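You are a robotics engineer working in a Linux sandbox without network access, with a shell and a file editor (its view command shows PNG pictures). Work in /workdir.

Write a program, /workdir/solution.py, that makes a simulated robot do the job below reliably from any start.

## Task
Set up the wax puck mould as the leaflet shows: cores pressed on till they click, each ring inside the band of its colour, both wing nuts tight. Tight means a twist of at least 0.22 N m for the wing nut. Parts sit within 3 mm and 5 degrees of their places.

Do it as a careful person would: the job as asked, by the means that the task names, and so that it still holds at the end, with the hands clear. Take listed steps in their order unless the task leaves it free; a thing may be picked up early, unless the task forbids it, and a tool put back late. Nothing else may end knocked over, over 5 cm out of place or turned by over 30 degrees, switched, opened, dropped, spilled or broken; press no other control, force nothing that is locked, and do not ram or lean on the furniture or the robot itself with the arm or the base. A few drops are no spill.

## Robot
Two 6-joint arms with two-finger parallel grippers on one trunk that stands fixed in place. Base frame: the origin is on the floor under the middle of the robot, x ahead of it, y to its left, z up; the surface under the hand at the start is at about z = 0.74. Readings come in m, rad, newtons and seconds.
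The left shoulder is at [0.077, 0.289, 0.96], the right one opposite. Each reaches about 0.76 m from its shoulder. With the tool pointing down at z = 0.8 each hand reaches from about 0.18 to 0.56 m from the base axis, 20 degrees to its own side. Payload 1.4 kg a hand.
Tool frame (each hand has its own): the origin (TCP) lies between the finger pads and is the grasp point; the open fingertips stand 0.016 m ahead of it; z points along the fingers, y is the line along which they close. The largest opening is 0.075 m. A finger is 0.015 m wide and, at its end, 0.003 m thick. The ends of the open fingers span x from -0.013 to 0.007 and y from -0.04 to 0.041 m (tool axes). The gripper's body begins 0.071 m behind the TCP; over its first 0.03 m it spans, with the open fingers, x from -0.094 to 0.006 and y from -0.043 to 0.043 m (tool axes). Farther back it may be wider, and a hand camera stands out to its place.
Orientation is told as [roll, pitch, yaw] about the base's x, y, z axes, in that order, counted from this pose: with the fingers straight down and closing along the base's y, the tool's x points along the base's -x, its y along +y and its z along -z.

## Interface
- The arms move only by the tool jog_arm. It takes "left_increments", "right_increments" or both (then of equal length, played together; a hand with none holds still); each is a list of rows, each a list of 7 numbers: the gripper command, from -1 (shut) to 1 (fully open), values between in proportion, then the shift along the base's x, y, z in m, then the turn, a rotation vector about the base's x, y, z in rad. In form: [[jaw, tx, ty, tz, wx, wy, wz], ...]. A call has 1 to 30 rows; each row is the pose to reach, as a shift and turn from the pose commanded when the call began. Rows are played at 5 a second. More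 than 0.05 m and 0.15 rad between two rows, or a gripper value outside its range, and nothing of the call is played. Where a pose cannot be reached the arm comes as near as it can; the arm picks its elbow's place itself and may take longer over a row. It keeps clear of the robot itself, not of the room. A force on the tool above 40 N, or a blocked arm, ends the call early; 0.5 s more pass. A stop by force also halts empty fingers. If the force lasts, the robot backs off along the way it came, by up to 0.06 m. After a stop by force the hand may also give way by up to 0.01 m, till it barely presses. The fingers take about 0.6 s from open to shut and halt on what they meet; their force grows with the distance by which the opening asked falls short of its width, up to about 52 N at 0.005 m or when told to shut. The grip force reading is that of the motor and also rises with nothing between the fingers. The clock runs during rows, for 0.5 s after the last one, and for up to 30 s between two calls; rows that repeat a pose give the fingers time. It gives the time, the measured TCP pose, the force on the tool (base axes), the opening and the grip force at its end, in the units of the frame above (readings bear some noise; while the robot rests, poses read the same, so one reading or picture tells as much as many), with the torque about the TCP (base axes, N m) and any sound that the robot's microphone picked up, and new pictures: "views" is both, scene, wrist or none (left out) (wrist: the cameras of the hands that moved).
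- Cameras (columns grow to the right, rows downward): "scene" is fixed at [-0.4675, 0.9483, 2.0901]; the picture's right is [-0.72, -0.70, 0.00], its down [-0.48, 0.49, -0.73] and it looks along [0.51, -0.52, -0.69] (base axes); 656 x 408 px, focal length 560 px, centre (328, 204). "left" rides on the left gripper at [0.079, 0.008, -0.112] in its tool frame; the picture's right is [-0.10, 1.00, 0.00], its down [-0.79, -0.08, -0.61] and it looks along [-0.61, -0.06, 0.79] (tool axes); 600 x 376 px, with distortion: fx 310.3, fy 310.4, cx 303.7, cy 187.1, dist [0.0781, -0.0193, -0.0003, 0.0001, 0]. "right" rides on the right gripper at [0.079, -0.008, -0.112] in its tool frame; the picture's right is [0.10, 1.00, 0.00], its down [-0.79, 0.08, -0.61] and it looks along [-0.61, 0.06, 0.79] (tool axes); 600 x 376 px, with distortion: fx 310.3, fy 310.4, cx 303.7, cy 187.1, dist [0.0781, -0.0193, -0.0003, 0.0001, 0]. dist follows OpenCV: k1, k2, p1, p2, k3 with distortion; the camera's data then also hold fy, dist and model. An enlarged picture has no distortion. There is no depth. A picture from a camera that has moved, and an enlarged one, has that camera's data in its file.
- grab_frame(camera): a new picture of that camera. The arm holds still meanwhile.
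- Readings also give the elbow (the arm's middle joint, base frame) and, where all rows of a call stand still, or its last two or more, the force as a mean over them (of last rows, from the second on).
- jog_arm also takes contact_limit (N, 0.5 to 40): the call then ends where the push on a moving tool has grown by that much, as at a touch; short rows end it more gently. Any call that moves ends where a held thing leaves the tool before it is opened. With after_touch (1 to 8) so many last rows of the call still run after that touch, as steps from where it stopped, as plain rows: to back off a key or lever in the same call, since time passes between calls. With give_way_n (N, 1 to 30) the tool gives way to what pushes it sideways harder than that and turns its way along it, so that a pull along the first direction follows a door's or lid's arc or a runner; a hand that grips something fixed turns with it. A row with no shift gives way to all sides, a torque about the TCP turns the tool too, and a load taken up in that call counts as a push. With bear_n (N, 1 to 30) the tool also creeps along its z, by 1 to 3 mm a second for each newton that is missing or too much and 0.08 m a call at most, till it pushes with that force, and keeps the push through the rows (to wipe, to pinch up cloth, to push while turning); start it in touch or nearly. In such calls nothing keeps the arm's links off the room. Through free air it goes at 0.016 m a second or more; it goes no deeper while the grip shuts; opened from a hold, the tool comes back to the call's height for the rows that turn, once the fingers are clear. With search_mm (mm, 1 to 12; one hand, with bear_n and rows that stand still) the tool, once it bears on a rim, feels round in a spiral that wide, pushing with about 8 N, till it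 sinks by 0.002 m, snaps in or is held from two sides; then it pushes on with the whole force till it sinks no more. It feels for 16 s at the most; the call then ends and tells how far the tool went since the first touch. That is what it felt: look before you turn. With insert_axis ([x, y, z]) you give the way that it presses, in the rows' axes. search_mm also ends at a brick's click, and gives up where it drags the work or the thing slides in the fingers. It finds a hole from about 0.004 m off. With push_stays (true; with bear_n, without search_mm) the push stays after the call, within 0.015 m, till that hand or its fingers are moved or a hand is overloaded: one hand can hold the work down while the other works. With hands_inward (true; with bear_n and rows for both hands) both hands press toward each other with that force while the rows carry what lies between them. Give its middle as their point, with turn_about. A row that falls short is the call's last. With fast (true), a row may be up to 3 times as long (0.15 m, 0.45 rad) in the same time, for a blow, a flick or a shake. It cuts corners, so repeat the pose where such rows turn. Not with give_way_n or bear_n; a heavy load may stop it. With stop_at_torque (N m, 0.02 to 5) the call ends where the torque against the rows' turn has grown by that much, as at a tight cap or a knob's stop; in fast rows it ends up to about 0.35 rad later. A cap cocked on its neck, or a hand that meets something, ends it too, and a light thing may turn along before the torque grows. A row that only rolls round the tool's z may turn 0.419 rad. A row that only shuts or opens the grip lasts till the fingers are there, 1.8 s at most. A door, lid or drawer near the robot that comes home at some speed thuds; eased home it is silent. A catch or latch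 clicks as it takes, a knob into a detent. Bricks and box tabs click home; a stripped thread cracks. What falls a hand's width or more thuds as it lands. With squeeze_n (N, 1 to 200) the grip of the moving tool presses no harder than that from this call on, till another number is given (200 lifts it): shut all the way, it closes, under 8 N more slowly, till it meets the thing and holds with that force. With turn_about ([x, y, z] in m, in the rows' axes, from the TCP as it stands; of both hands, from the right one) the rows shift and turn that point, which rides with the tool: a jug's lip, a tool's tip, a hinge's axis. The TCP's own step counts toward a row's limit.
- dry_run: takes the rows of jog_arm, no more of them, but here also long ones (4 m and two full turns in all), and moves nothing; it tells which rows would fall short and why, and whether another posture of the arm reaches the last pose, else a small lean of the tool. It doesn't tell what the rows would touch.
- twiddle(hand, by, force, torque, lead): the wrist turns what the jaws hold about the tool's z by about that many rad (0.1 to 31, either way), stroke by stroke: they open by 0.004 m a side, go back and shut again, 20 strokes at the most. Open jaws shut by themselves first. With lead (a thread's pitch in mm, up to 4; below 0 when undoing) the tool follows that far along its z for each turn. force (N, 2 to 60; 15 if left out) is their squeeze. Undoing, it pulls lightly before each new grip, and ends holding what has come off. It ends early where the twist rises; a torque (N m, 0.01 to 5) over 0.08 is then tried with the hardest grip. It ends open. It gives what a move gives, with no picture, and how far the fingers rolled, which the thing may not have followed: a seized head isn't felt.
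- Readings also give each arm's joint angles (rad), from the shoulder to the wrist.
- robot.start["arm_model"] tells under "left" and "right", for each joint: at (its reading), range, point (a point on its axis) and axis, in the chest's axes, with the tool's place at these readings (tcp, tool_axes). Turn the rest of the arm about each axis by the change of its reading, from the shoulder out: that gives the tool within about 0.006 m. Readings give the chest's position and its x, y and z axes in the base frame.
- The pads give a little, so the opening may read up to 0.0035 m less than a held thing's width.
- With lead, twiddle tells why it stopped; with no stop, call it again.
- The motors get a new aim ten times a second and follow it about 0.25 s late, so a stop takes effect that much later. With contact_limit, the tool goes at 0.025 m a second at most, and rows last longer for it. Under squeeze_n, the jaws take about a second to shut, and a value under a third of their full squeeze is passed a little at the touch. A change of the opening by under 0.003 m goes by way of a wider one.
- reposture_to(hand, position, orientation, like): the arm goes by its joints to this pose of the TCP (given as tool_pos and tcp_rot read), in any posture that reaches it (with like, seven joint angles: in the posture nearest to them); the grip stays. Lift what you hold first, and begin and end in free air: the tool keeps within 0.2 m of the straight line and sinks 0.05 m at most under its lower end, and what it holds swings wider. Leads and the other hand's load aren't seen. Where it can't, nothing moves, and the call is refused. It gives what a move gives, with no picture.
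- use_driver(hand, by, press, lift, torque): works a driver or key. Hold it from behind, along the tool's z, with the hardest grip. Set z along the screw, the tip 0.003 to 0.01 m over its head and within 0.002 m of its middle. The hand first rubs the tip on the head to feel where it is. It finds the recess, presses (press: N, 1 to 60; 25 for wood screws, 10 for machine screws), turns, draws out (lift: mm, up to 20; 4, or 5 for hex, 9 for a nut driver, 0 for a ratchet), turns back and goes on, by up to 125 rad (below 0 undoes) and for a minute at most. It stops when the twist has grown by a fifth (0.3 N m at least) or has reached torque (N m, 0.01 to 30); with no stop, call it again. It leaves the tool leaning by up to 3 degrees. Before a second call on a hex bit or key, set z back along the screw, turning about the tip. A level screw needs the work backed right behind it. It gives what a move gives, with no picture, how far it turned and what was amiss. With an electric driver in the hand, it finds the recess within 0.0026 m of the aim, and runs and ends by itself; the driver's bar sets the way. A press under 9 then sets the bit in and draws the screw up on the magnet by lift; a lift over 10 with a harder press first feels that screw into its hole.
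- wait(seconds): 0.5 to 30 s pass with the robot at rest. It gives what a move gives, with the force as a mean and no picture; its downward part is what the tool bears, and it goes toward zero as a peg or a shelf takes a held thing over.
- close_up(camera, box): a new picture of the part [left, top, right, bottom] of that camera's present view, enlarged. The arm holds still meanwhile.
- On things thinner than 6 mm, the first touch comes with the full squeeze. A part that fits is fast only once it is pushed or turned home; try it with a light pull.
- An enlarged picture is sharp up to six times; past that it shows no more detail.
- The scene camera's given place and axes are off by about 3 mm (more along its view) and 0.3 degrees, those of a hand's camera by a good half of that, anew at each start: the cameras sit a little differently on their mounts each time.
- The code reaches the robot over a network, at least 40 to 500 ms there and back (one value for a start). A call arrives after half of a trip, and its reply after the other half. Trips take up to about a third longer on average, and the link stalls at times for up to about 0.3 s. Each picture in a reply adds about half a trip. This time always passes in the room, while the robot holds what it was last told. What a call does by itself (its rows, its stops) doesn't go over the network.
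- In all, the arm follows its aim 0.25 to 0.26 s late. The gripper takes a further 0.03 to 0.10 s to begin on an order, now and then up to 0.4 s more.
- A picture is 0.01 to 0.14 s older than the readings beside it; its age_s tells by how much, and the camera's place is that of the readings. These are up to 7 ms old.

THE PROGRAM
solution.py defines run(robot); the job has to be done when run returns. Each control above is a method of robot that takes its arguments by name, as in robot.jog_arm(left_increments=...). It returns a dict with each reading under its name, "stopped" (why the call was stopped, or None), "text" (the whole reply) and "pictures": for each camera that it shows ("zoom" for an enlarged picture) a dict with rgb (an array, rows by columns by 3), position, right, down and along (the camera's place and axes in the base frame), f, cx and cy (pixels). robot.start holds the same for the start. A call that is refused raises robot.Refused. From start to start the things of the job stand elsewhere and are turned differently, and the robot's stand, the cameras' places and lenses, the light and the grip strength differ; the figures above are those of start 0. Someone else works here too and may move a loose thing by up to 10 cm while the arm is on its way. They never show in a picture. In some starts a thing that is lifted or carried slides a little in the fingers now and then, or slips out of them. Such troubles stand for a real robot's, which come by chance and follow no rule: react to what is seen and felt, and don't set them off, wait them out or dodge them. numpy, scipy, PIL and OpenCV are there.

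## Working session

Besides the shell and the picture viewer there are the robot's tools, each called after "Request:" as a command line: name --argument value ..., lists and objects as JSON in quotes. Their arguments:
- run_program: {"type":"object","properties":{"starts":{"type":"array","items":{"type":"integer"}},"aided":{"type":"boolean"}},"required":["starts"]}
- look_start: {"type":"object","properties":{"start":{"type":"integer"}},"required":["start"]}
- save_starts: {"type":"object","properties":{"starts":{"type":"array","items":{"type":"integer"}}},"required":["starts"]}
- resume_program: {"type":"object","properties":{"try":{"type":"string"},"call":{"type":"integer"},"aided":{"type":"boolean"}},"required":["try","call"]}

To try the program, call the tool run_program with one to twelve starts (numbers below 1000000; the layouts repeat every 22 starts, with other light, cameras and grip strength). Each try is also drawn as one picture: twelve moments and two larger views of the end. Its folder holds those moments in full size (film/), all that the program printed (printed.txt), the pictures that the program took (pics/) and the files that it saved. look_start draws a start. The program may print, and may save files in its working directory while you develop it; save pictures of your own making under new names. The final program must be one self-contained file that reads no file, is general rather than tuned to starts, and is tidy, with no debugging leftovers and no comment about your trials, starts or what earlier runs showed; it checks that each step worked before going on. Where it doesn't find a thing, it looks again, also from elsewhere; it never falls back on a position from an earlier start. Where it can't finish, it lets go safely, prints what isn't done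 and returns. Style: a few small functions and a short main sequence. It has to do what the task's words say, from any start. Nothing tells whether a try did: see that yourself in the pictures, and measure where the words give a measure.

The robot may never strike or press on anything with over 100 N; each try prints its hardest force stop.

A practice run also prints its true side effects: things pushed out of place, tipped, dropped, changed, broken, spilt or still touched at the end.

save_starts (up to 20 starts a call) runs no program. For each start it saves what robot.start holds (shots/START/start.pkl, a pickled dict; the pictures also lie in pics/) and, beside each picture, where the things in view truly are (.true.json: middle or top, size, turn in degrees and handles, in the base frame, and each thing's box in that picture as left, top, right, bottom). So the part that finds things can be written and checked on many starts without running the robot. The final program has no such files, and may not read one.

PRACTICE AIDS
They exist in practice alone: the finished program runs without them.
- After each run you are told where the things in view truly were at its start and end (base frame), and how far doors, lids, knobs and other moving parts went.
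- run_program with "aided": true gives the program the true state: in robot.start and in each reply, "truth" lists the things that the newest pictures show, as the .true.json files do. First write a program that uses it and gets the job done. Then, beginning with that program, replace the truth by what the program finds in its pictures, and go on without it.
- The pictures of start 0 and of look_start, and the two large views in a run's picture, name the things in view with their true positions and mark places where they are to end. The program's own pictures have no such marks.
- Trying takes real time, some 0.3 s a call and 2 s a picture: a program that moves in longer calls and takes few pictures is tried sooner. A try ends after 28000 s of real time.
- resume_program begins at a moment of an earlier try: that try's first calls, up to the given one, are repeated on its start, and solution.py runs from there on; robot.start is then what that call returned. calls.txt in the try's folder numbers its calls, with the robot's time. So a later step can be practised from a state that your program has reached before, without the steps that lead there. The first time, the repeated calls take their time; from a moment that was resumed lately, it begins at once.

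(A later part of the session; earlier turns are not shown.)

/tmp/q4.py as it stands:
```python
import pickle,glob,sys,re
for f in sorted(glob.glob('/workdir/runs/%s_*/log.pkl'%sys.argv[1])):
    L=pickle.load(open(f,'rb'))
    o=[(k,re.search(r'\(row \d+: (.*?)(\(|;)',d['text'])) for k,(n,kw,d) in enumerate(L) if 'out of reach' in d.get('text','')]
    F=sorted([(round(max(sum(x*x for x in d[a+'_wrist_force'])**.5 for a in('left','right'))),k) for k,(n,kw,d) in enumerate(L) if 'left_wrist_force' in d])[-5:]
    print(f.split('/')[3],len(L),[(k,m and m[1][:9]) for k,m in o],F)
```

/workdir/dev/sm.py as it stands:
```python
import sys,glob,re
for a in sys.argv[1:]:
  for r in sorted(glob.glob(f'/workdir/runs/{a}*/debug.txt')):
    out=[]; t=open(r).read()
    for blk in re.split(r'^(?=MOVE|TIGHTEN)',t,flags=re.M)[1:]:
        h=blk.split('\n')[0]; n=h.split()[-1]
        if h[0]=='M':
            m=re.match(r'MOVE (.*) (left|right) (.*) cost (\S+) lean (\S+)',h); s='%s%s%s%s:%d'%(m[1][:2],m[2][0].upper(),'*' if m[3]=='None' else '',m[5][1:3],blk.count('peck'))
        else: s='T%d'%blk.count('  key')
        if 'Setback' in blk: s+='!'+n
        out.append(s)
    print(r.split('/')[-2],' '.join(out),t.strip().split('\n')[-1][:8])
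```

Request:
run_program --starts '[242,243,244,251,253,257,259,263]'

```text
start 242: the program ran to its end; ended at 1522 s after 770 calls; force stops 0; side effects: none; picture: runs/040_start242/film.png
truly, at the start (base frame, m): mould base middle [0.476, -0.057, 0.773], turned -91.0 degrees; stamp disc middle [0.458, 0.327, 0.762], turned -92.0 degrees; mould ring middle [0.605, 0.344, 0.755], turned 31.0 degrees; stamp disc middle [0.455, 0.261, 0.762], turned -92.0 degrees; mould ring middle [0.269, 0.225, 0.755], turned -76.0 degrees; stamp disc middle [0.452, 0.195, 0.762], turned -92.0 degrees; mould ring middle [0.54, 0.436, 0.755], turned 166.0 degrees; stamp disc middle [0.45, 0.129, 0.762], turned -92.0 degrees; mould ring middle [0.65, 0.049, 0.755], turned -89.0 degrees; clamp plate middle [0.634, -0.339, 0.756], turned 97.0 degrees; thick washer middle [0.502, -0.22, 0.742], turned -83.0 degrees; thick washer middle [0.233, -0.36, 0.742], turned -47.0 degrees; mould core middle [0.408, -0.289, 0.76], turned -150.0 degrees; mould core middle [0.446, -0.414, 0.76], turned -94.0 degrees; mould core middle [0.634, -0.104, 0.76], turned 15.0 degrees; mould core middle [0.674, -0.124, 0.76], turned 113.0 degrees
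truly, at the end (base frame, m): mould base middle [0.476, -0.057, 0.773], turned -91.0 degrees; stamp disc middle [0.435, -0.097, 0.758], turned 167.0 degrees; mould ring middle [0.437, -0.015, 0.769], turned -6.0 degrees; stamp disc middle [0.437, -0.015, 0.758], turned -122.0 degrees; mould ring middle [0.517, -0.017, 0.769], turned -107.0 degrees; stamp disc middle [0.517, -0.017, 0.758], turned -53.0 degrees; mould ring middle [0.435, -0.096, 0.769], turned 104.0 degrees; stamp disc middle [0.515, -0.099, 0.758], turned -116.0 degrees; mould ring middle [0.515, -0.098, 0.769], turned -93.0 degrees; clamp plate middle [0.475, -0.058, 0.801], turned 89.0 degrees; thick washer middle [0.479, 0.041, 0.792], turned 138.0 degrees; thick washer middle [0.475, -0.155, 0.792], turned -68.0 degrees; mould core middle [0.436, -0.097, 0.783], turned -127.0 degrees; mould core middle [0.437, -0.015, 0.783], turned -38.0 degrees; mould core middle [0.516, -0.099, 0.783], turned 5.0 degrees; mould core middle [0.517, -0.017, 0.783], turned 108.0 degrees
#476 Setback: the wing nut is not where it was
#770 The mould is set up.

start 243: the program ran to its end; ended at 1859 s after 821 calls; force stops 0; side effects: none; picture: runs/040_start243/film.png
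truly, at the start (base frame, m): mould base middle [0.571, 0.115, 0.773], turned -159.0 degrees; stamp disc middle [0.513, 0.487, 0.762], turned -90.0 degrees; mould ring middle [0.563, 0.584, 0.755], turned 139.0 degrees; stamp disc middle [0.513, 0.421, 0.762], turned -90.0 degrees; mould ring middle [0.249, 0.335, 0.755], turned 50.0 degrees; stamp disc middle [0.513, 0.355, 0.762], turned -90.0 degrees; mould ring middle [0.646, 0.305, 0.755], turned -120.0 degrees; stamp disc middle [0.513, 0.289, 0.762], turned -90.0 degrees; mould ring middle [0.276, 0.211, 0.755], turned -5.0 degrees; clamp plate middle [0.576, -0.163, 0.756], turned -91.0 degrees; thick washer middle [0.378, -0.228, 0.742], turned -174.0 degrees; thick washer middle [0.386, 0.108, 0.742], turned 94.0 degrees; mould core middle [0.445, -0.146, 0.76], turned -158.0 degrees; mould core middle [0.426, -0.085, 0.76], turned 92.0 degrees; mould core middle [0.356, -0.057, 0.76], turned 37.0 degrees; mould core middle [0.464, -0.277, 0.76], turned -175.0 degrees
truly, at the end (base frame, m): mould base middle [0.571, 0.115, 0.773], turned -159.0 degrees; stamp disc middle [0.595, 0.167, 0.758], turned -125.0 degrees; mould ring middle [0.595, 0.167, 0.769], turned 94.0 degrees; stamp disc middle [0.623, 0.092, 0.758], turned -160.0 degrees; mould ring middle [0.518, 0.138, 0.769], turned -57.0 degrees; stamp disc middle [0.547, 0.064, 0.758], turned -170.0 degrees; mould ring middle [0.623, 0.092, 0.769], turned -145.0 degrees; stamp disc middle [0.518, 0.138, 0.758], turned -73.0 degrees; clamp plate middle [0.57, 0.114, 0.801], turned 20.0 degrees; thick washer middle [0.664, 0.149, 0.792], turned -160.0 degrees; mould core middle [0.624, 0.092, 0.783], turned -126.0 degrees; mould core middle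 [0.596, 0.167, 0.783], turned 124.0 degrees; mould core middle [0.519, 0.138, 0.783], turned 69.0 degrees; mould core middle [0.547, 0.063, 0.783], turned -141.0 degrees; wing nut middle [0.48, 0.08, 0.805], turned 15.0 degrees; wing nut middle [0.663, 0.149, 0.805], turned 132.0 degrees
#821 The mould is set up.

start 244: the program ran to its end; ended at 1667 s after 758 calls; force stops 0; side effects: none; picture: runs/040_start244/film.png
truly, at the start (base frame, m): mould base middle [0.5, 0.112, 0.773], turned -98.0 degrees; stamp disc middle [0.465, 0.499, 0.762], turned -75.0 degrees; mould ring middle [0.641, 0.351, 0.755], turned -112.0 degrees; stamp disc middle [0.482, 0.435, 0.762], turned -75.0 degrees; mould ring middle [0.272, 0.433, 0.755], turned -155.0 degrees; stamp disc middle [0.499, 0.372, 0.762], turned -75.0 degrees; mould ring middle [0.344, 0.165, 0.755], turned -93.0 degrees; stamp disc middle [0.515, 0.308, 0.762], turned -75.0 degrees; mould ring middle [0.698, 0.478, 0.755], turned -8.0 degrees; clamp plate middle [0.56, -0.22, 0.756], turned -100.0 degrees; thick washer middle [0.339, 0.032, 0.742], turned 105.0 degrees; thick washer middle [0.32, -0.08, 0.742], turned 33.0 degrees; mould core middle [0.28, -0.029, 0.76], turned 110.0 degrees; mould core middle [0.64, 0.035, 0.76], turned 97.0 degrees; mould core middle [0.658, -0.04, 0.76], turned 134.0 degrees; mould core middle [0.387, -0.146, 0.76], turned 65.0 degrees
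truly, at the end (base frame, m): mould base middle [0.5, 0.112, 0.773], turned -98.0 degrees; stamp disc middle [0.534, 0.066, 0.758], turned 173.0 degrees; mould ring middle [0.465, 0.159, 0.769], turned -138.0 degrees; stamp disc middle [0.454, 0.078, 0.758], turned 157.0 degrees; mould ring middle [0.454, 0.078, 0.769], turned 102.0 degrees; stamp disc middle [0.466, 0.159, 0.758], turned -123.0 degrees; mould ring middle [0.545, 0.147, 0.769], turned -88.0 degrees; stamp disc middle [0.545, 0.147, 0.758], turned -62.0 degrees; mould ring middle [0.533, 0.067, 0.769], turned -55.0 degrees; clamp plate middle [0.499, 0.111, 0.801], turned -98.0 degrees; thick washer middle [0.514, 0.21, 0.792], turned 60.0 degrees; thick washer middle [0.487, 0.015, 0.792], turned -15.0 degrees; mould core middle [0.466, 0.159, 0.783], turned 148.0 degrees; mould core middle [0.546, 0.147, 0.783], turned 105.0 degrees; mould core middle [0.534, 0.066, 0.783], turned 150.0 degrees; mould core middle [0.455, 0.077, 0.783], turned 80.0 degrees
#758 The mould is set up.

start 251: the program ran to its end; ended at 1642 s after 838 calls; force stops 0; side effects: none; picture: runs/040_start251/film.png
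truly, at the start (base frame, m): mould base middle [0.434, -0.182, 0.773], turned 7.0 degrees; stamp disc middle [0.461, 0.162, 0.762], turned -93.0 degrees; mould ring middle [0.549, 0.21, 0.755], turned 84.0 degrees; stamp disc middle [0.457, 0.097, 0.762], turned -93.0 degrees; mould ring middle [0.361, 0.259, 0.755], turned -135.0 degrees; stamp disc middle [0.453, 0.031, 0.762], turned -93.0 degrees; mould ring middle [0.639, 0.067, 0.755], turned -97.0 degrees; stamp disc middle [0.449, -0.035, 0.762], turned -93.0 degrees; mould ring middle [0.62, -0.085, 0.755], turned 44.0 degrees; clamp plate middle [0.628, -0.554, 0.756], turned 27.0 degrees; thick washer middle [0.63, -0.238, 0.742], turned 46.0 degrees; thick washer middle [0.398, -0.521, 0.742], turned -149.0 degrees; mould core middle [0.697, -0.246, 0.76], turned 47.0 degrees; mould core middle [0.265, -0.331, 0.76], turned -174.0 degrees; mould core middle [0.491, -0.406, 0.76], turned 105.0 degrees; mould core middle [0.611, -0.3, 0.76], turned -173.0 degrees
truly, at the end (base frame, m): mould base middle [0.434, -0.182, 0.773], turned 7.0 degrees; stamp disc middle [0.388, -0.147, 0.758], turned -81.0 degrees; mould ring middle [0.469, -0.136, 0.769], turned 47.0 degrees; stamp disc middle [0.479, -0.217, 0.758], turned -123.0 degrees; mould ring middle [0.479, -0.217, 0.769], turned 175.0 degrees; stamp disc middle [0.469, -0.137, 0.758], turned -133.0 degrees; mould ring middle [0.388, -0.146, 0.769], turned -141.0 degrees; stamp disc middle [0.398, -0.227, 0.758], turned -118.0 degrees; mould ring middle [0.397, -0.226, 0.769], turned 34.0 degrees; clamp plate middle [0.434, -0.183, 0.801], turned 7.0 degrees; thick washer middle [0.532, -0.169, 0.792], turned 49.0 degrees; thick washer middle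 [0.338, -0.193, 0.792], turned -9.0 degrees; mould core middle [0.398, -0.227, 0.783], turned 86.0 degrees; mould core middle [0.389, -0.147, 0.783], turned -141.0 degrees; mould core middle [0.47, -0.137, 0.783], turned 145.0 degrees; mould core middle [0.48, -0.217, 0.783], turned -158.0 degrees
#367 Setback: the teal ring is not where it was
#838 The mould is set up.

start 253: the program ran to its end; ended at 2067 s after 850 calls; force stops 0; side effects: none; picture: runs/040_start253/film.png
truly, at the start (base frame, m): mould base middle [0.653, -0.055, 0.773], turned 97.0 degrees; stamp disc middle [0.52, 0.322, 0.762], turned -94.0 degrees; mould ring middle [0.384, 0.223, 0.755], turned -82.0 degrees; stamp disc middle [0.515, 0.257, 0.762], turned -94.0 degrees; mould ring middle [0.327, -0.026, 0.755], turned -67.0 degrees; stamp disc middle [0.51, 0.191, 0.762], turned -94.0 degrees; mould ring middle [0.708, 0.216, 0.755], turned -20.0 degrees; stamp disc middle [0.505, 0.125, 0.762], turned -94.0 degrees; mould ring middle [0.385, 0.403, 0.755], turned 80.0 degrees; clamp plate middle [0.672, -0.334, 0.756], turned -103.0 degrees; thick washer middle [0.409, -0.245, 0.742], turned 142.0 degrees; thick washer middle [0.521, -0.015, 0.742], turned -23.0 degrees; mould core middle [0.322, -0.311, 0.76], turned 97.0 degrees; mould core middle [0.504, 0.06, 0.76], turned 4.0 degrees; mould core middle [0.441, -0.044, 0.76], turned -148.0 degrees; mould core middle [0.4, -0.062, 0.76], turned 121.0 degrees
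truly, at the end (base frame, m): mould base middle [0.653, -0.055, 0.773], turned 97.0 degrees; stamp disc middle [0.608, -0.019, 0.758], turned -115.0 degrees; mould ring middle [0.697, -0.091, 0.769], turned -148.0 degrees; stamp disc middle [0.618, -0.101, 0.758], turned -178.0 degrees; mould ring middle [0.618, -0.101, 0.769], turned -96.0 degrees; stamp disc middle [0.697, -0.091, 0.758], turned -148.0 degrees; mould ring middle [0.687, -0.009, 0.769], turned -1.0 degrees; stamp disc middle [0.687, -0.009, 0.758], turned -82.0 degrees; mould ring middle [0.608, -0.02, 0.769], turned 35.0 degrees; clamp plate middle [0.652, -0.056, 0.801], turned -83.0 degrees; thick washer middle [0.665, -0.153, 0.792], turned 34.0 degrees; thick washer middle [0.641, 0.041, 0.792], turned -51.0 degrees; mould core middle [0.618, -0.101, 0.783], turned 166.0 degrees; mould core middle [0.688, -0.01, 0.783], turned -55.0 degrees; mould core middle [0.608, -0.02, 0.783], turned -155.0 degrees; mould core middle [0.698, -0.091, 0.783], turned 94.0 degrees
#850 The mould is set up.

start 257: the program ran to its end; ended at 1635 s after 825 calls; force stops 0; side effects: none; picture: runs/040_start257/film.png
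truly, at the start (base frame, m): mould base middle [0.539, 0.002, 0.773], turned 105.0 degrees; stamp disc middle [0.449, 0.394, 0.762], turned -90.0 degrees; mould ring middle [0.265, 0.199, 0.755], turned 127.0 degrees; stamp disc middle [0.449, 0.328, 0.762], turned -90.0 degrees; mould ring middle [0.657, 0.324, 0.755], turned -21.0 degrees; stamp disc middle [0.449, 0.262, 0.762], turned -90.0 degrees; mould ring middle [0.611, 0.433, 0.755], turned 25.0 degrees; stamp disc middle [0.449, 0.196, 0.762], turned -90.0 degrees; mould ring middle [0.326, 0.081, 0.755], turned 43.0 degrees; clamp plate middle [0.59, -0.265, 0.756], turned -90.0 degrees; thick washer middle [0.45, -0.426, 0.742], turned 53.0 degrees; thick washer middle [0.366, -0.128, 0.742], turned -12.0 degrees; mould core middle [0.251, 0.114, 0.76], turned 75.0 degrees; mould core middle [0.338, 0.004, 0.76], turned -122.0 degrees; mould core middle [0.316, -0.124, 0.76], turned 95.0 degrees; mould core middle [0.392, -0.068, 0.76], turned -12.0 degrees
truly, at the end (base frame, m): mould base middle [0.539, 0.002, 0.773], turned 105.0 degrees; stamp disc middle [0.51, -0.048, 0.758], turned -178.0 degrees; stamp disc middle [0.489, 0.031, 0.758], turned 132.0 degrees; mould ring middle [0.51, -0.047, 0.769], turned -56.0 degrees; stamp disc middle [0.588, -0.027, 0.758], turned -52.0 degrees; mould ring middle [0.566, 0.052, 0.769], turned -11.0 degrees; stamp disc middle [0.566, 0.052, 0.758], turned -101.0 degrees; mould ring middle [0.489, 0.031, 0.769], turned 21.0 degrees; clamp plate middle [0.538, 0.001, 0.801], turned -75.0 degrees; thick washer middle [0.565, -0.093, 0.792], turned 161.0 degrees; thick washer middle [0.514, 0.097, 0.792], turned -58.0 degrees; mould core middle [0.511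, -0.048, 0.783], turned 24.0 degrees; mould core middle [0.49, 0.031, 0.783], turned -111.0 degrees; mould core middle [0.567, 0.052, 0.783], turned 132.0 degrees; mould core middle [0.588, -0.027, 0.783], turned -20.0 degrees; wing nut middle [0.513, 0.097, 0.805], turned -147.0 degrees
#825 The mould is set up.

start 259: the program ran to its end; ended at 1927 s after 892 calls; force stops 0; side effects: none; picture: runs/040_start259/film.png
truly, at the start (base frame, m): mould base middle [0.437, 0.199, 0.773], turned 11.0 degrees; stamp disc middle [0.369, 0.587, 0.762], turned -76.0 degrees; mould ring middle [0.57, 0.657, 0.755], turned -23.0 degrees; stamp disc middle [0.385, 0.523, 0.762], turned -76.0 degrees; mould ring middle [0.671, 0.406, 0.755], turned -93.0 degrees; stamp disc middle [0.401, 0.459, 0.762], turned -76.0 degrees; mould ring middle [0.575, 0.474, 0.755], turned -151.0 degrees; stamp disc middle [0.418, 0.395, 0.762], turned -76.0 degrees; mould ring middle [0.545, 0.381, 0.755], turned -161.0 degrees; clamp plate middle [0.581, -0.06, 0.756], turned -91.0 degrees; thick washer middle [0.632, 0.24, 0.742], turned 2.0 degrees; thick washer middle [0.541, -0.216, 0.742], turned -96.0 degrees; mould core middle [0.409, -0.086, 0.76], turned 24.0 degrees; mould core middle [0.693, -0.085, 0.76], turned -78.0 degrees; mould core middle [0.397, 0.031, 0.76], turned 19.0 degrees; mould core middle [0.405, -0.19, 0.76], turned 116.0 degrees
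truly, at the end (base frame, m): mould base middle [0.437, 0.199, 0.773], turned 11.0 degrees; stamp disc middle [0.484, 0.167, 0.758], turned 132.0 degrees; stamp disc middle [0.389, 0.231, 0.758], turned -113.0 degrees; stamp disc middle [0.469, 0.246, 0.758], turned -177.0 degrees; mould ring middle [0.484, 0.168, 0.769], turned 156.0 degrees; stamp disc middle [0.404, 0.152, 0.758], turned -113.0 degrees; clamp plate middle [0.436, 0.2, 0.801], turned 11.0 degrees; thick washer middle [0.533, 0.219, 0.792], turned -162.0 degrees; thick washer middle [0.34, 0.181, 0.792], turned 120.0 degrees; mould core middle [0.47, 0.246, 0.783], turned 66.0 degrees; mould core middle [0.485, 0.168, 0.783], turned -46.0 degrees; mould core middle [0.389, 0.23, 0.783], turned 48.0 degrees; mould core middle [0.405, 0.152, 0.783], turned 155.0 degrees; wing nut middle [0.341, 0.18, 0.805], turned -87.0 degrees; wing nut middle [0.533, 0.218, 0.805], turned -3.0 degrees; stamp board middle [0.393, 0.491, 0.749], turned -76.0 degrees
#587 Setback: the wing nut does not go on
#892 The mould is set up.

start 263: the program ran to its end; ended at 1596 s after 755 calls; force stops 0; side effects: none; picture: runs/040_start263/film.png
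truly, at the start (base frame, m): mould base middle [0.458, -0.043, 0.773], turned -90.0 degrees; stamp disc middle [0.334, 0.361, 0.762], turned -67.0 degrees; mould ring middle [0.622, 0.09, 0.755], turned 97.0 degrees; stamp disc middle [0.36, 0.3, 0.762], turned -67.0 degrees; mould ring middle [0.644, 0.243, 0.755], turned 49.0 degrees; stamp disc middle [0.386, 0.239, 0.762], turned -67.0 degrees; mould ring middle [0.545, 0.261, 0.755], turned 28.0 degrees; stamp disc middle [0.412, 0.179, 0.762], turned -67.0 degrees; mould ring middle [0.531, 0.162, 0.755], turned -17.0 degrees; clamp plate middle [0.632, -0.297, 0.756], turned -86.0 degrees; thick washer middle [0.278, -0.258, 0.742], turned -147.0 degrees; thick washer middle [0.66, -0.095, 0.742], turned -41.0 degrees; mould core middle [0.402, -0.479, 0.76], turned 59.0 degrees; mould core middle [0.581, 0.018, 0.76], turned -170.0 degrees; mould core middle [0.587, -0.118, 0.76], turned -109.0 degrees; mould core middle [0.489, -0.481, 0.76], turned -177.0 degrees
truly, at the end (base frame, m): mould base middle [0.458, -0.043, 0.773], turned -90.0 degrees; stamp disc middle [0.418, -0.084, 0.758], turned -62.0 degrees; mould ring middle [0.498, -0.083, 0.769], turned 80.0 degrees; stamp disc middle [0.417, -0.002, 0.758], turned 161.0 degrees; mould ring middle [0.497, -0.002, 0.769], turned 19.0 degrees; stamp disc middle [0.498, -0.084, 0.758], turned -78.0 degrees; mould ring middle [0.417, -0.084, 0.769], turned -13.0 degrees; stamp disc middle [0.497, -0.002, 0.758], turned -81.0 degrees; mould ring middle [0.417, -0.002, 0.769], turned -30.0 degrees; clamp plate middle [0.457, -0.044, 0.801], turned -90.0 degrees; thick washer middle [0.458, -0.141, 0.792], turned -117.0 degrees; thick washer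 middle [0.458, 0.054, 0.792], turned 2.0 degrees; mould core middle [0.418, -0.085, 0.783], turned 115.0 degrees; mould core middle [0.498, -0.002, 0.783], turned -165.0 degrees; mould core middle [0.498, -0.084, 0.783], turned -111.0 degrees; mould core middle [0.418, -0.003, 0.783], turned -114.0 degrees
#755 The mould is set up.
```

```bash
cd /workdir/dev; python3 pp.py 040; grep -h heard ../runs/040*/debug.txt | awk '{print $3}' | sort | uniq -c; python3 /tmp/q4.py 040; python3 sm.py 040
```

```text
[('snap - -', 16), ('snap - - -', 15), ('snap - pop -', 1), ('snap pop -', 1), ('snap pop snap - - -', 1)]
ok 31 lean 0.44
    cmd [ 1.9  0.  -1.1] [4.  0.9 7.6]
    F before [ 0.1 -0.1  2.2] [1.5 0.5 2.2]
    F after [-0.4  0.   2.2] [1.3 0.6 1.3]
    moved [ 0.1  0.  -0.6] [0.3 0.9 1. ]
    on opening [-3.   0.1 -3.8] [2.1 0.5 2.6]
pop 3 lean 0.52
    cmd [ 2.9 -0.   3.9] [4.6 0.2 7.3]
    F before [1.1 0.  1.5] [1.3 0.8 1.8]
    F after [ 0.3 -0.3  1.6] [1.4 0.4 0.7]
    moved [ 0.1 -0.2 -0.9] [0.5 1.  2.1]
    on opening [-2.6  0.2 -2.9] [3.2 0.5 1.2]
      5 pop
     37 snap
040_start242 771 [(504, 'the arm w'), (505, 'the arm w')] [(4, 765), (5, 223), (5, 246), (5, 337), (5, 513)]
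040_start243 822 [] [(5, 553), (5, 560), (5, 646), (5, 799), (7, 572)]
040_start244 759 [] [(5, 248), (5, 271), (5, 469), (5, 471), (7, 404)]
040_start251 839 [] [(5, 541), (5, 706), (6, 834), (7, 187), (8, 185)]
040_start253 851 [] [(6, 367), (6, 530), (6, 548), (7, 588), (7, 658)]
040_start257 826 [] [(4, 693), (4, 788), (5, 633), (5, 787), (6, 184)]
040_start259 893 [] [(6, 638), (7, 210), (7, 278), (7, 591), (7, 592)]
040_start263 756 [] [(5, 294), (5, 375), (5, 472), (5, 588), (6, 223)]
040_start242 diR.5:1 diL.4:1 diL.4:1 diL.2:1 coR.7:1 coR.6:1 coR.3:1 coR.2:1 coR.0:1 orL.7:3 orL.4:1 teR.4:3 teL.4:2 clR.5:1 waR.4:1 waR.0:1 wiL.2:2 wiR.0:0!#472 wiR.0:1 T13 T13 T0 cpu 176 
040_start243 diL.6:2 diL.4:2 diL.4:2 diL.2:1 coL.6:1 coR.7:1 coL.4:1 coL.2:3 orL.5:2 orL.4:3 teL.6:3 teL.2:1 clR.8:2 waL.7:2 waL.2:1 wiR.9:1 wiL.7:2 T14 T13 T0 cpu 132 
040_start244 diL.3:2 diL.2:1 diL.0:1 diL.0:1 coL.7:1 coL.3:2 coR.7:1 coR.4:1 coL.0:1 orL.7:7 orL.5:3 teL.2:3 teL.0:1 clR.6:2 waL.3:1 waL.0:1 wiR.3:11 wiL.2:1 T13 T13 T0 cpu 116 
040_start251 diL.4:1 diR.4:1 diR.3:1 diR.2:2 coR.7:2 coR.0:1 coR.4:3 coR.1:2 coR.0:3 orR.6:2 orL.5:3 teR.7:1 teL.6:0!#363 teL.7:2 clR.7:11 waR.4:1 waR.0:1 wiR.2:4 wiR.0:1 T13 T13 T0 cpu 129 
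040_start253 diR.9:1 diR.9:1 diL.9:2 diL.7:2 coR.9:1 coR.9:1 coR.5:1 coR.7:1 orR.9:2 orL.7:1 teL.9:9 teR.6:3 clR.7:1 waL.7:2 waR.7:1 wiL.8:1 wiR.7:2 T15 T14 T1 cpu 117 
040_start257 diL.7:1 diL.4:3 diL.4:1 diL.0:1 coR.5:2 coL.4:1 coR.3:2 coL.2:1 orR.5:3 orL.2:2 teL.5:5 teL.4:2 clR.4:1 waR.4:1 waL.3:1 wiR.7:1 wiR.4:1 T13 T15 T0 cpu 118 
040_start259 diL.0:1 diL.0:1 diL.0:1 diL.0:1 coR.7:6 coR.4:2 coL.3:1 coL.0:1 orL.7:3 orL.2:3 teL.7:2 teL.4:1 clL.7:1 waL.5:1 waR.4:2 wiL.1:1 wiR.4:30!#511 wiL.5:2 T13 T12 T0 cpu 120 
040_start263 diL.5:2 diL.3:3 diL.4:1 diL.0:4 coL.6:1 coR.4:2 coR.2:1 coR.0:1 orL.6:4 orL.2:3 teL.5:3 teL.4:3 clR.5:1 waR.7:1 waR.0:1 wiL.0:3 wiR.0:1 T13 T13 T0 cpu 104 
```

```bash
cd /workdir; wc -l src/*; cat dev/mk.sh; cat src/a_geo.py src/b_view.py src/c_parts.py
```

```text
  155 src/a_geo.py
  136 src/b_view.py
  180 src/c_parts.py
   93 src/c_sight.py
  158 src/d_arm.py
  181 src/e_plan.py
  182 src/f_find.py
  182 src/g_work.py
  123 src/h_nuts.py
   32 src/y_main.py
   53 src/z_dev.py
 1475 total
cd /workdir; cat src/[a-y]_*.py src/z_dev.py ${1:+dev/$1.py} > solution.py
"""Sets up the wax puck mould: discs, cores, rings, clamp plate, washers, wing nuts."""
from contextlib import suppress
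from dataclasses import dataclass, replace
from functools import lru_cache
from itertools import product
from typing import Callable

import cv2
import numpy as np
from scipy.ndimage import gaussian_filter1d, maximum_filter
from scipy.optimize import least_squares, linear_sum_assignment
from scipy.spatial.transform import Rotation

MM = 0.001
TABLE = 0.74
X, Y, Z = np.eye(3)
inv, norm = np.linalg.inv, np.linalg.norm


class Failed(Exception):
    """A step did not work."""


# ---------------------------------------------------------------- poses (4 x 4, stackable)

def shift(v):
    v = np.asarray(v, float)
    pose = np.tile(np.eye(4), v.shape[:-1] + (1, 1))
    pose[..., :3, 3] = v
    return pose


def up(height):
    return shift(np.multiply.outer(height, Z))


def turn(axis, angle=1.0):
    v = np.asarray(angle, float)[..., None] * axis
    pose = shift(0 * v)
    pose[..., :3, :3] = Rotation.from_rotvec(v.reshape(-1, 3)).as_matrix().reshape(v.shape + (3,))
    return pose


def place_of(pose):
    return pose[..., :3, 3]


def yaw_of(pose):
    return np.arctan2(pose[..., 1, 0], pose[..., 0, 0])


def tilt_of(pose):
    return np.arccos(np.clip(pose[..., 2, 2], -1, 1))


def carried(pose, points):
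    return points @ pose[..., :3, :3].swapaxes(-1, -2) + pose[..., None, :3, 3]


def nudged(pose, step):
    """The pose shifted by step[:3] and turned about its own origin by step[3:]."""
    return shift(place_of(pose) + step[..., :3]) @ turn(step[..., 3:]) @ shift(-place_of(pose)) @ pose


def step_between(start, end):
    spin = Rotation.from_matrix(end[..., :3, :3] @ start[..., :3, :3].swapaxes(-1, -2))
    return np.concatenate([place_of(end) - place_of(start), spin.as_rotvec()], -1)


def median_pose(poses):
    return nudged(poses[0], np.median(step_between(poses[0], np.array(poses)), 0))


def levelled(pose):
    return shift(place_of(pose)) @ turn(Z, yaw_of(pose))


def rested(pose):
    """The pose, set level if it nearly is."""
    return levelled(pose) if tilt_of(pose) < .08 else pose


def spun_like(pose, other):
    """The pose, turned about its own z to face like the other."""
    return pose @ turn(Z, -yaw_of(inv(other) @ pose))


def wrapped(angle, period=2 * np.pi):
    return (angle + period / 2) % period - period / 2


def grid(*axes):
    return np.stack(np.meshgrid(*axes, indexing="ij"), -1).reshape(-1, len(axes))


def spread(half, step):
    return np.arange(-int(half / step), int(half / step) + 1) * step


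# ---------------------------------------------------------------- the arms' geometry

AXES = np.array([Z, Y, Y, Y, X, Z])
LINKS = np.array([[.02, 0, 0], [0, 0, .264], [.245, 0, .06], [0, 0, -.074], [0, 0, 0], [-.044, 0, -.1663]])
DOWN = turn(Y, np.pi)
JOINT_RANGES = np.array([[-2.5, -1.5, -2, -3, -1.5, -2.05], [2.5, 2.05, 1.45, -.035, 1.5, 2.05]])
STIFFNESS = np.array([80, 80, 80, 10, 10, 10])
ELBOW_MARGIN = .007                # the readings of a fully stretched arm are unsteady
BACKLASH = np.array([.0017, 0, 0, 0, .0004, .0004])


def shoulder(side):
    return np.array([.06, .3 * side, .96])


def tool_pose(side, joints):
    pose = shift(shoulder(side))
    for k in range(6):
        pose = pose @ turn(AXES[k], joints[..., k]) @ shift(LINKS[k])
    return pose @ DOWN


def joints_for(side, pose):
    """The joint angles for a tool pose, and how much farther the arm may still stretch."""
    flange = shift(-shoulder(side)) @ pose @ DOWN @ shift(-LINKS[5])
    wrist = place_of(flange)
    swing = np.arctan2(wrist[..., 1], wrist[..., 0])
    m = turn(Z, -swing) @ flange
    pitch = np.arctan2(m[..., 0, 2], m[..., 2, 2])
    out = norm(wrist[..., :2], axis=-1) - LINKS[0, 0] - LINKS[3, 2] * np.sin(pitch)
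    up = wrist[..., 2] - LINKS[3, 2] * np.cos(pitch)
    upper, fore, span = norm(LINKS[1]), norm(LINKS[2]), np.hypot(out, up)
    bend = np.arccos(np.clip((span ** 2 - upper ** 2 - fore ** 2) / (2 * upper * fore), -1, 1))
    lift = np.arctan2(out, up) - np.arctan2(fore * np.sin(bend), upper + fore * np.cos(bend))
    elbow = bend - np.arctan2(LINKS[2, 0], LINKS[2, 2])
    return np.stack([swing, lift, elbow, pitch - lift - elbow, -np.arcsin(np.clip(m[..., 1, 2], -1, 1)),
                     np.arctan2(m[..., 1, 0], m[..., 1, 1])], -1), upper + fore - span - ELBOW_MARGIN


# How far off the readings may be: arm mount, joint zeros, sag under gravity.
ERROR_SIZES = np.r_[[.008] * 3, .02, .02, .002, [.03] * 6, .03, .05, .12]


def true_tool_pose(side, joints, error):
    pitches = np.cumsum(joints[..., 1:4], -1)
    levers = np.sin(pitches + [0, 1.33, 0]) * [.42, .25, -.07]
    true = joints + error[6:12]
    true[..., 1:4] += error[12:15] * np.cumsum(levers[..., ::-1], -1)[..., ::-1]
    mount = shift(shoulder(side))
    return nudged(mount, error[:6]) @ inv(mount) @ tool_pose(side, true)


def hand_frame(yaw, lean):
    """The tool's axes when it faces along yaw, fingertips leaning ahead, and closes level."""
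    return turn(Z, yaw) @ turn(Y, -np.asarray(lean)) @ DOWN


# ---------------------------------------------------------------- seeing

class View:
    """A picture with its lens and the camera's pose."""

    def __init__(self, picture):
        self.rgb = picture["rgb"].astype(np.float32)
        self.focal = np.array([picture["f"], picture.get("fy", picture["f"])])
        self.centre = np.array([picture["cx"], picture["cy"]]) - 0.5
        self.lens = picture.get("dist", [0] * 5)
        axes = np.array([picture["right"], picture["down"], picture["along"]]).T
        self.pose = shift(picture["position"]) @ turn(Rotation.from_matrix(axes).as_rotvec())
        self.size = np.array(self.rgb.shape[1::-1])

    def pixels(self, points):
        local = (points - place_of(self.pose)) @ self.pose[:3, :3]
        flat = np.clip(local[..., :2] / np.maximum(local[..., 2:], 1e-4), -9, 9)
        r2 = np.minimum(flat[..., :1] ** 2 + flat[..., 1:] ** 2, 2)
        k1, k2, p1, p2, k3 = self.lens
        slant = np.array([p2, p1])
        bent = flat * (1 + r2 * (k1 + r2 * (k2 + r2 * k3)) + 2 * (flat @ slant)[..., None]) + r2 * slant
        return bent * self.focal + self.centre

    def shows(self, points):
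        return (abs(self.pixels(points) / self.size - .5) < .5).all(-1)

    def pixel_size(self, point):
        return max((point - place_of(self.pose)) @ self.pose[:3, 2], .02) / self.focal[0]


def sample(image, pixels, outside=np.nan):
    flat = pixels.reshape(-1, 2).astype(np.float32)
    block = np.resize(flat, (len(flat) // 1024 + 1, 1024, 2))
    values = cv2.remap(image, block, None, cv2.INTER_LINEAR, borderValue=(outside,) * 4)
    return values.reshape((-1,) + image.shape[2:])[:len(flat)].reshape(pixels.shape[:-1] + image.shape[2:])


# An outline has a row for each edge point: place, direction, and the change of colour across it (0 if unknown).

def circle(radius, height, count=40, at=(0, 0), inward=(0, 0, 0)):
    angle = np.linspace(0, 2 * np.pi, count, endpoint=False)
    out = np.c_[np.cos(angle), np.sin(angle), 0 * angle]
    return np.c_[out * radius + [*at, height], np.cross(Z, out), np.tile(inward, (count, 1))]


def line(start, end, count, leftward=(0, 0, 0)):
    along = np.subtract(end, start)
    points = start + along * (np.arange(count)[:, None] + .5) / count
    return np.c_[points, np.tile(along / norm(along), (count, 1)), np.tile(leftward, (count, 1))]


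def drawn(view, pose, outline):
    """Where an outline falls in the picture, and the normals to it there."""
    at = view.pixels(carried(pose, outline[:, :3]))
    along = view.pixels(carried(pose, outline[:, :3] + 1e-4 * outline[:, 3:6])) - at
    return at, along[..., ::-1] * [1, -1] / (lengths(along)[..., None] + 1e-12)


def lengths(vectors):
    return np.sqrt(vectors ** 2 @ np.ones(vectors.shape[-1]))


def edge_strength(slope, colour):
    known = lengths(colour)
    signed = np.maximum((slope * colour) @ np.ones(3), 0) / np.maximum(known, 1e-6)
    return np.nan_to_num(np.where(known > 0, signed, lengths(slope)))


@lru_cache(4)
def gradients(view, blur):
    soft = cv2.GaussianBlur(view.rgb, (0, 0), blur)
    return [cv2.Sobel(soft, -1, *way, scale=2.5 * blur / 8) for way in ((1, 0), (0, 1))]


def edge_scores(view, poses, outline, blur, contrast=12):
    """For each pose, how much of the outline lies on edges of the picture, from 0 to 1."""
    at, normal = drawn(view, poses, outline)
    across, down = (sample(gradient, at, 0) for gradient in gradients(view, round(blur, 1)))
    strength = edge_strength(across * normal[..., :1] + down * normal[..., 1:], outline[:, 6:])
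    askew = lengths(across * normal[..., 1:] - down * normal[..., :1])
    strength = np.maximum(strength - askew, 0)
    return (strength / (strength + contrast)).mean(-1)


def nearest_edges(view, pose, outline, reach):
    """For each point of the outline, the distance (pixels) to the likeliest edge and that edge's weight."""
    at, normal = drawn(view, pose, outline)
    offsets = spread(reach + 4, .5)
    profile = sample(view.rgb, at[:, None] + offsets[:, None] * normal[:, None])
    strength = edge_strength(gaussian_filter1d(profile, 2, axis=1, order=1) * 7, outline[:, None, 6:])
    before, middle, after = strength[:, 4:-6], strength[:, 5:-5], strength[:, 6:-4]
    weight = (middle > before) * (middle >= after) * (before * after > 0) * middle ** 2 / (middle ** 2 + 15 ** 2)
    best = np.arange(len(at)), (weight * middle ** .3 * np.exp(-(offsets[5:-5] / reach) ** 2)).argmax(1)
    fine = (after - before)[best] / np.maximum((2 * middle - before - after)[best], 1e-6) / 4
    return offsets[5:-5][best[1]] + np.clip(fine, -1, 1), weight[best]


def fit_pose(view, pose, outline, doubt, reach, expected=None):
    """Pulls an outline onto the picture's edges: the pose, the share that lies on edges, the information matrix."""
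    expected = pose if expected is None else expected
    prior = np.diag(1 / np.square(doubt))
    for reach in np.geomspace(max(reach / view.pixel_size(place_of(pose)), 2), 1.5, 6):
        offsets, weight = nearest_edges(view, pose, outline, reach)
        at, normal = drawn(view, pose, outline)
        slopes = ((drawn(view, nudged(pose, 1e-5 * np.eye(6)), outline)[0] - at) * normal).sum(-1).T / 1e-5
        step, drift = np.zeros(6), step_between(expected, pose)
        for scale in np.geomspace(reach, reach / 3, 5):
            trust = weight / (1 + ((offsets - slopes @ step) / scale) ** 2) ** 2 / scale ** 2
            information = slopes.T @ (slopes * trust[:, None])
            step = np.linalg.solve(information + prior, slopes.T @ (trust * offsets) - prior @ drift)
        pose = nudged(pose, step)
    return pose, np.mean((abs(offsets - slopes @ step) < 1) * (weight > .2)), information


def outline_of(edges, view, pose):
    return edges(place_of(inv(pose) @ view.pose))


def locate(view, guesses, edges, doubt):
    """Searches around a pose, or around several, for a thing's edges, then fits them; returns what fit_pose does."""
    guesses, doubt = guesses.reshape(-1, 4, 4), np.array(doubt)
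    sight, size = place_of(guesses[0] - view.pose), view.pixel_size(place_of(guesses[0]))
    single = len(guesses) == 1
    step = max(doubt[0] / (5 if single else 2.5), 1.5 * size, .4 * MM)
    cells = grid(spread(2.5 * doubt[0], step), spread(2.5 * doubt[0], step), spread(2 * doubt[2], 1.9 * doubt[2]))
    steps = cells @ np.vstack([view.pose[:3, :2].T if doubt[0] <= doubt[2] else [X, Y], sight / norm(sight)])
    found = []
    for guess, spin in product(guesses, turn(Z, spread(min(2 * doubt[5], np.pi / 2) * single, .08))):
        poses = shift(steps) @ guess @ spin
        scores = edge_scores(view, poses, outline_of(edges, view, guess @ spin)[::2], max(step / size / 1.5, 1))
        scores -= .004 * ((steps / doubt[:3]) ** 2).sum(1)
        found.append((scores.max(), poses[scores.argmax()], guess))
    best = sorted(found, key=lambda row: -row[0])[:len(guesses) // 25 + 1]
    fits = [fit_pose(view, pose, outline_of(edges, view, pose), doubt, 2 * step, guess) for _, pose, guess in best]
    return max(fits, key=lambda fit: fit[1])


# ---------------------------------------------------------------- the things
# A part's origin is the middle of its foot, the base's is the middle of its top.

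BASE_TOP = TABLE + .014
PINS = {(.041, .04): "orange", (-.041, -.04): "orange", (.041, -.04): "teal", (-.041, .04): "teal"}
STUDS = [(.098, 0), (-.098, 0)]
DYES = {"orange": np.array([1, -.1, -.9]), "teal": np.array([-1, .5, .5])}
DARKER = -np.ones(3)


def lathed(eye, profile, at=(0, 0), count=64, creases=False):
    """The silhouette of a turned shape, given as (radius, height) corners in mm, and perhaps its near creases."""
    profile, eye = np.array(profile) * MM, eye - [*at, 0]
    around, edges = circle(1, 0, count)[:, :3] @ eye, []
    fronts = [(around - r0) * (z1 - z0) < (eye[2] - z0) * (r1 - r0) for (r0, z0), (r1, z1) in zip(profile, profile[1:])]
    for corner, before, after in zip(profile[1:], fronts, fronts[1:]):
        edges.append(circle(*corner, count, at)[(before != after) | (before & creases)])
    for (r0, z0), (r1, z1) in zip(profile, profile[1:]):
        if z0 - z1 > 3 * MM:
            half = np.arccos(np.clip((r0 + (r1 - r0) * (eye[2] - z0) / (z1 - z0)) / norm(eye[:2]), -1, 1))
            for out in turn(Z, np.arctan2(eye[1], eye[0]) + np.array([-half, half]))[:, :3, 0]:
                edges.append(line(r0 * out + [*at, z0], r1 * out + [*at, z1], int((z0 - z1) / .0017)))
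    return np.vstack(edges)


def band_edges(eye):
    return np.vstack([circle(radius, .0002, 48, at, sign * DYES[colour])
                      for at, colour in PINS.items() for radius, sign in ((.02845, -1), (.03293, 1))])


def disc_edges(eye):
    return np.vstack([circle(.01794, .009, inward=DARKER), circle(.01549, .009, inward=-DARKER),
                      lathed(eye, [(0, 9), (22.7, 9), (23.7, 8), (23.7, 1), (22.7, 0), (0, 0)])])


def core_edges(eye):
    return lathed(eye, [(0, 40), (6, 40), (6.5, 39.3), (7.5, 10), (7.5, .5), (7, 0), (0, 0)])


def ring_edges(eye):
    return lathed(eye, [(24.2, 9), (24.2, 30.2), (25, 31), (27.2, 31), (28, 30.2), (28, .8), (27.2, 0), (0, 0)])


def plate_edges(eye):
    corners = np.array([[.112, .07, .005], [-.112, .07, .005], [-.112, -.07, .005], [.112, -.07, .005]])
    return np.vstack([line(corners[k - 1], corners[k], 24, -DARKER) for k in range(4)]
                     + [lathed(eye, [(30, .3), (17.37, .3), (17.37, 5), (30, 5)], at, 40) for at in PINS])


def washer_edges(eye):
    rim = lathed(eye, [(0, 5), (10.6, 5), (11, 4.6), (11, .4), (10.6, 0), (0, 0)], creases=True)
    hole = lathed(eye, [(9, 0), (5, 0), (4.6, .4), (4.6, 4.6), (5, 5), (9, 5)], count=40, creases=True)
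    mouth = hole[:, :2] + eye[:2] / eye[2] * np.maximum(.0046 - hole[:, 2:3], 0)
    return np.vstack([rim, hole[norm(mouth, axis=1) < .00505]])


def wing_edges(eye, end):
    corners = np.insert([(8, 2.7), (15, 6.3), (18.8, 14.7), (19.1, 16.3), (18.5, 17.9), (17.2, 19), (15.5, 19.25),
                         (13.8, 18.5), (8, 12)], 1, 0, 1) * [end * MM, 0, MM]
    fronts = end * (np.cross(Y, np.diff(corners, axis=0)) * (eye - corners[1:])).sum(1) > 0
    return ([line(a + side * Y, b + side * Y, int(norm(b - a) / MM)) for a, b, front in zip(corners, corners[1:], fronts)
             for side in (.0016, -.0016) if front != (eye[1] / side > 1)]
            + [line(corner - MM * Y, corner + MM * Y, 8) for corner in corners[1:-1][fronts[1:] != fronts[:-1]]])


def nut_edges(eye):
    hub = lathed(eye, [(4.4, 8), (4.4, 10.7), (4.9, 11.2), (7.5, 11.2), (8, 10.7), (8, .5), (7.5, 0), (0, 0)])
    return np.vstack([hub[abs(hub[:, 1]) > .002], *wing_edges(eye, 1), *wing_edges(eye, -1)])


def stud_edges(eye):
    """The top of a stud, with the origin in the middle of its end."""
    return np.vstack([circle(.00296, 0), lathed(eye, [(2.96, 0), (3.9, -1), (3.9, -11)], count=40)])


def finger_edges(eye):
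    """The silhouette of the open fingers in their own hand's camera (tool frame)."""
    chains = ([(-51.3, 39.5, -38), (-30.8, 38.5, -12), (-11.8, 37.5, 9)], [(7, 37.6, 17.9), (7, 38.6, 17.9)],
              [(7, 39.9, 9), (7, 43.4, -12), (7, 48.9, -26), (7, 59.1, -50)])
    return np.vstack([line(*(np.array(ends) * [MM, side * MM, MM]), 10, -side * DARKER)
                      for side in (1, -1) for chain in chains for ends in zip(chain, chain[1:])])


@dataclass(eq=False)
class Kind:
    """A sort of thing."""
    name: str
    edges: Callable                # its outline as seen from a given point
    marks: list                    # circles (tint, radius, height, weight, middle) on which it shows or lacks a tint
    radius: float
    height: float
    width: float = 0               # between the pads
    tips: float = 0                # height of the fingertips over its foot
    seat: float = 0                # height of its place over the base
    entry: float = 0               # height over that place at which it meets what guides it
    play: float = .5 * MM          # how far off it still slips on
    weight: float = 0
    squeeze: float = 40
    foot: float = TABLE
    oblong: bool = False
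    topple: float = 2.1            # how far it may end tilted after a fall
    sure: float = .6               # the score of a sighting beyond doubt
    clear: float = .8              # the share of its outline that a close look should find
    bulk: list = None              # upright cylinders (x, y, radius, top) that enclose it

    @property
    def overlap(self):
        """How far the fingers go down beside it."""
        return max(self.height - self.tips, .012)

    def grasp(self, yaw, lean, short):
        """The tool's pose on the thing, with the lowest corner of the fingertips just behind its middle, or short of that."""
        behind = (np.clip(1.5 / np.tan(lean + 1e-6), 2, 7.5) * MM + short)[:, None]
        return turn(Z, yaw) @ shift(self.tips * Z - behind * X) @ hand_frame(0, lean) @ shift([-.0075, 0, -.016])

    def side_grasp(self, yaw, lean):
        """The tool's pose on the thing when it lies on its side, with the fingertips' lowest corner past its axis."""
        corner = np.outer(np.sign(lean) * min(self.width / 2 - MM, .007), X) + max(.62 * self.height, .016) * Z
        from_corner = np.outer(.0075 * np.sign(lean) * np.clip(3 * np.cos(lean), -1, 1), X) - .016 * Z
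        return turn(Z, yaw) @ shift(corner) @ hand_frame(0, lean) @ shift(from_corner)

    def floor(self, pose):
        """The height of its lowest point."""
        return pose[2, 3] + min(pose[2, 2], 0) * self.height - self.width / 2 * np.sin(tilt_of(pose))


def marks(tint, *circles, at=((0, 0),)):
    return [(tint, radius * MM, height * MM, weight, middle) for radius, height, weight in circles for middle in at]


def slab(top):
    return [(x, y, .05, top) for x in (-.077, 0, .077) for y in (-.037, .037)]


BASE = Kind("base", band_edges,
            [m for at, tint in PINS.items() for m in marks(tint, (30.7, 0, .4), (20, 0, -.2), (39, 0, -.2), at=[at])],
            .13, 0, foot=BASE_TOP, oblong=True,
            bulk=slab(0) + [(*at, .004, .019) for at in PINS] + [(*at, .008, .053) for at in STUDS])
DISC = Kind("disc", disc_edges, marks("brass", (21, 9, .5), (11, 9, .5), (33, 7, -.7)),
            .024, .009, width=.047, tips=.0015, entry=.019, weight=1.3, foot=TABLE + .018)
CORE = Kind("core", core_edges, marks("light", (3, 40, .4), (3, 23, .4), (3, 8, .4), (30, 20, -1.2)),
            .0075, .04, width=.0145, tips=.014, seat=.009, entry=.01)
RINGS = {tint: Kind(f"{tint} ring", ring_edges, marks(tint, (26, 30, .5), (26, 8, .5), (48, 15, -1)),
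                    .028, .031, width=.056, tips=.011, entry=.009, squeeze=30) for tint in DYES}
PLATE = Kind("clamp plate", plate_edges,
             marks("light", (25, 5, .2), (11, 5, -.4), at=PINS) + marks("light", (10, 5, .2), at=grid([-.098, .098], [-.055, .055])),
             .13, .033, width=.024, tips=.011, seat=.031, entry=.022, play=.0018, weight=4, squeeze=200, oblong=True,
             topple=.45, sure=.2, clear=.6, bulk=slab(.005) + [(0, 0, .012, .033)])
WASHER = Kind("washer", washer_edges, marks("light", (2.5, 4, -.7), (11, 2, -.7), (21, 2, 1.4)) + marks("brass", (6, 10, -2)),
              .011, .005, width=.022, tips=.0005, seat=.036, entry=.017, squeeze=30, topple=.5, sure=.45, clear=.55)
NUT = Kind("wing nut", nut_edges,
           marks("brass", (6, 10, .6), (27, 10, -1)) + marks("brass", (1, 14, .3), at=[(-.014, 0), (.014, 0)])
           + marks("brass", (1, 10, -.3), at=[(0, -.017), (0, .017)]),
           .019, .02, width=.016, tips=.0005, seat=.0485, entry=.0045, oblong=True, topple=2.4, sure=.5, clear=.6)

# The leaflet's steps: each kind of part, and where on the base it goes.
SEATS = {DISC: list(PINS), CORE: list(PINS), **{RINGS[tint]: [at for at in PINS if PINS[at] == tint] for tint in DYES},
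         PLATE: [(0, 0)], WASHER: STUDS, NUT: STUDS}


@dataclass(eq=False)
class Thing:
    kind: Kind
    pose: np.ndarray
    score: float = 0
    fallen: bool = False

    @property
    def middle(self):
        return place_of(self.pose @ up(self.kind.height / 2))

    @property
    def lying(self):
        return tilt_of(self.pose) > 1

    def bulk(self):
        shape = np.array(self.kind.bulk or [(0, 0, self.kind.radius, self.kind.height)])
        return np.c_[carried(self.pose, shape[:, [0, 1, 3]]), shape[:, 2]]
```

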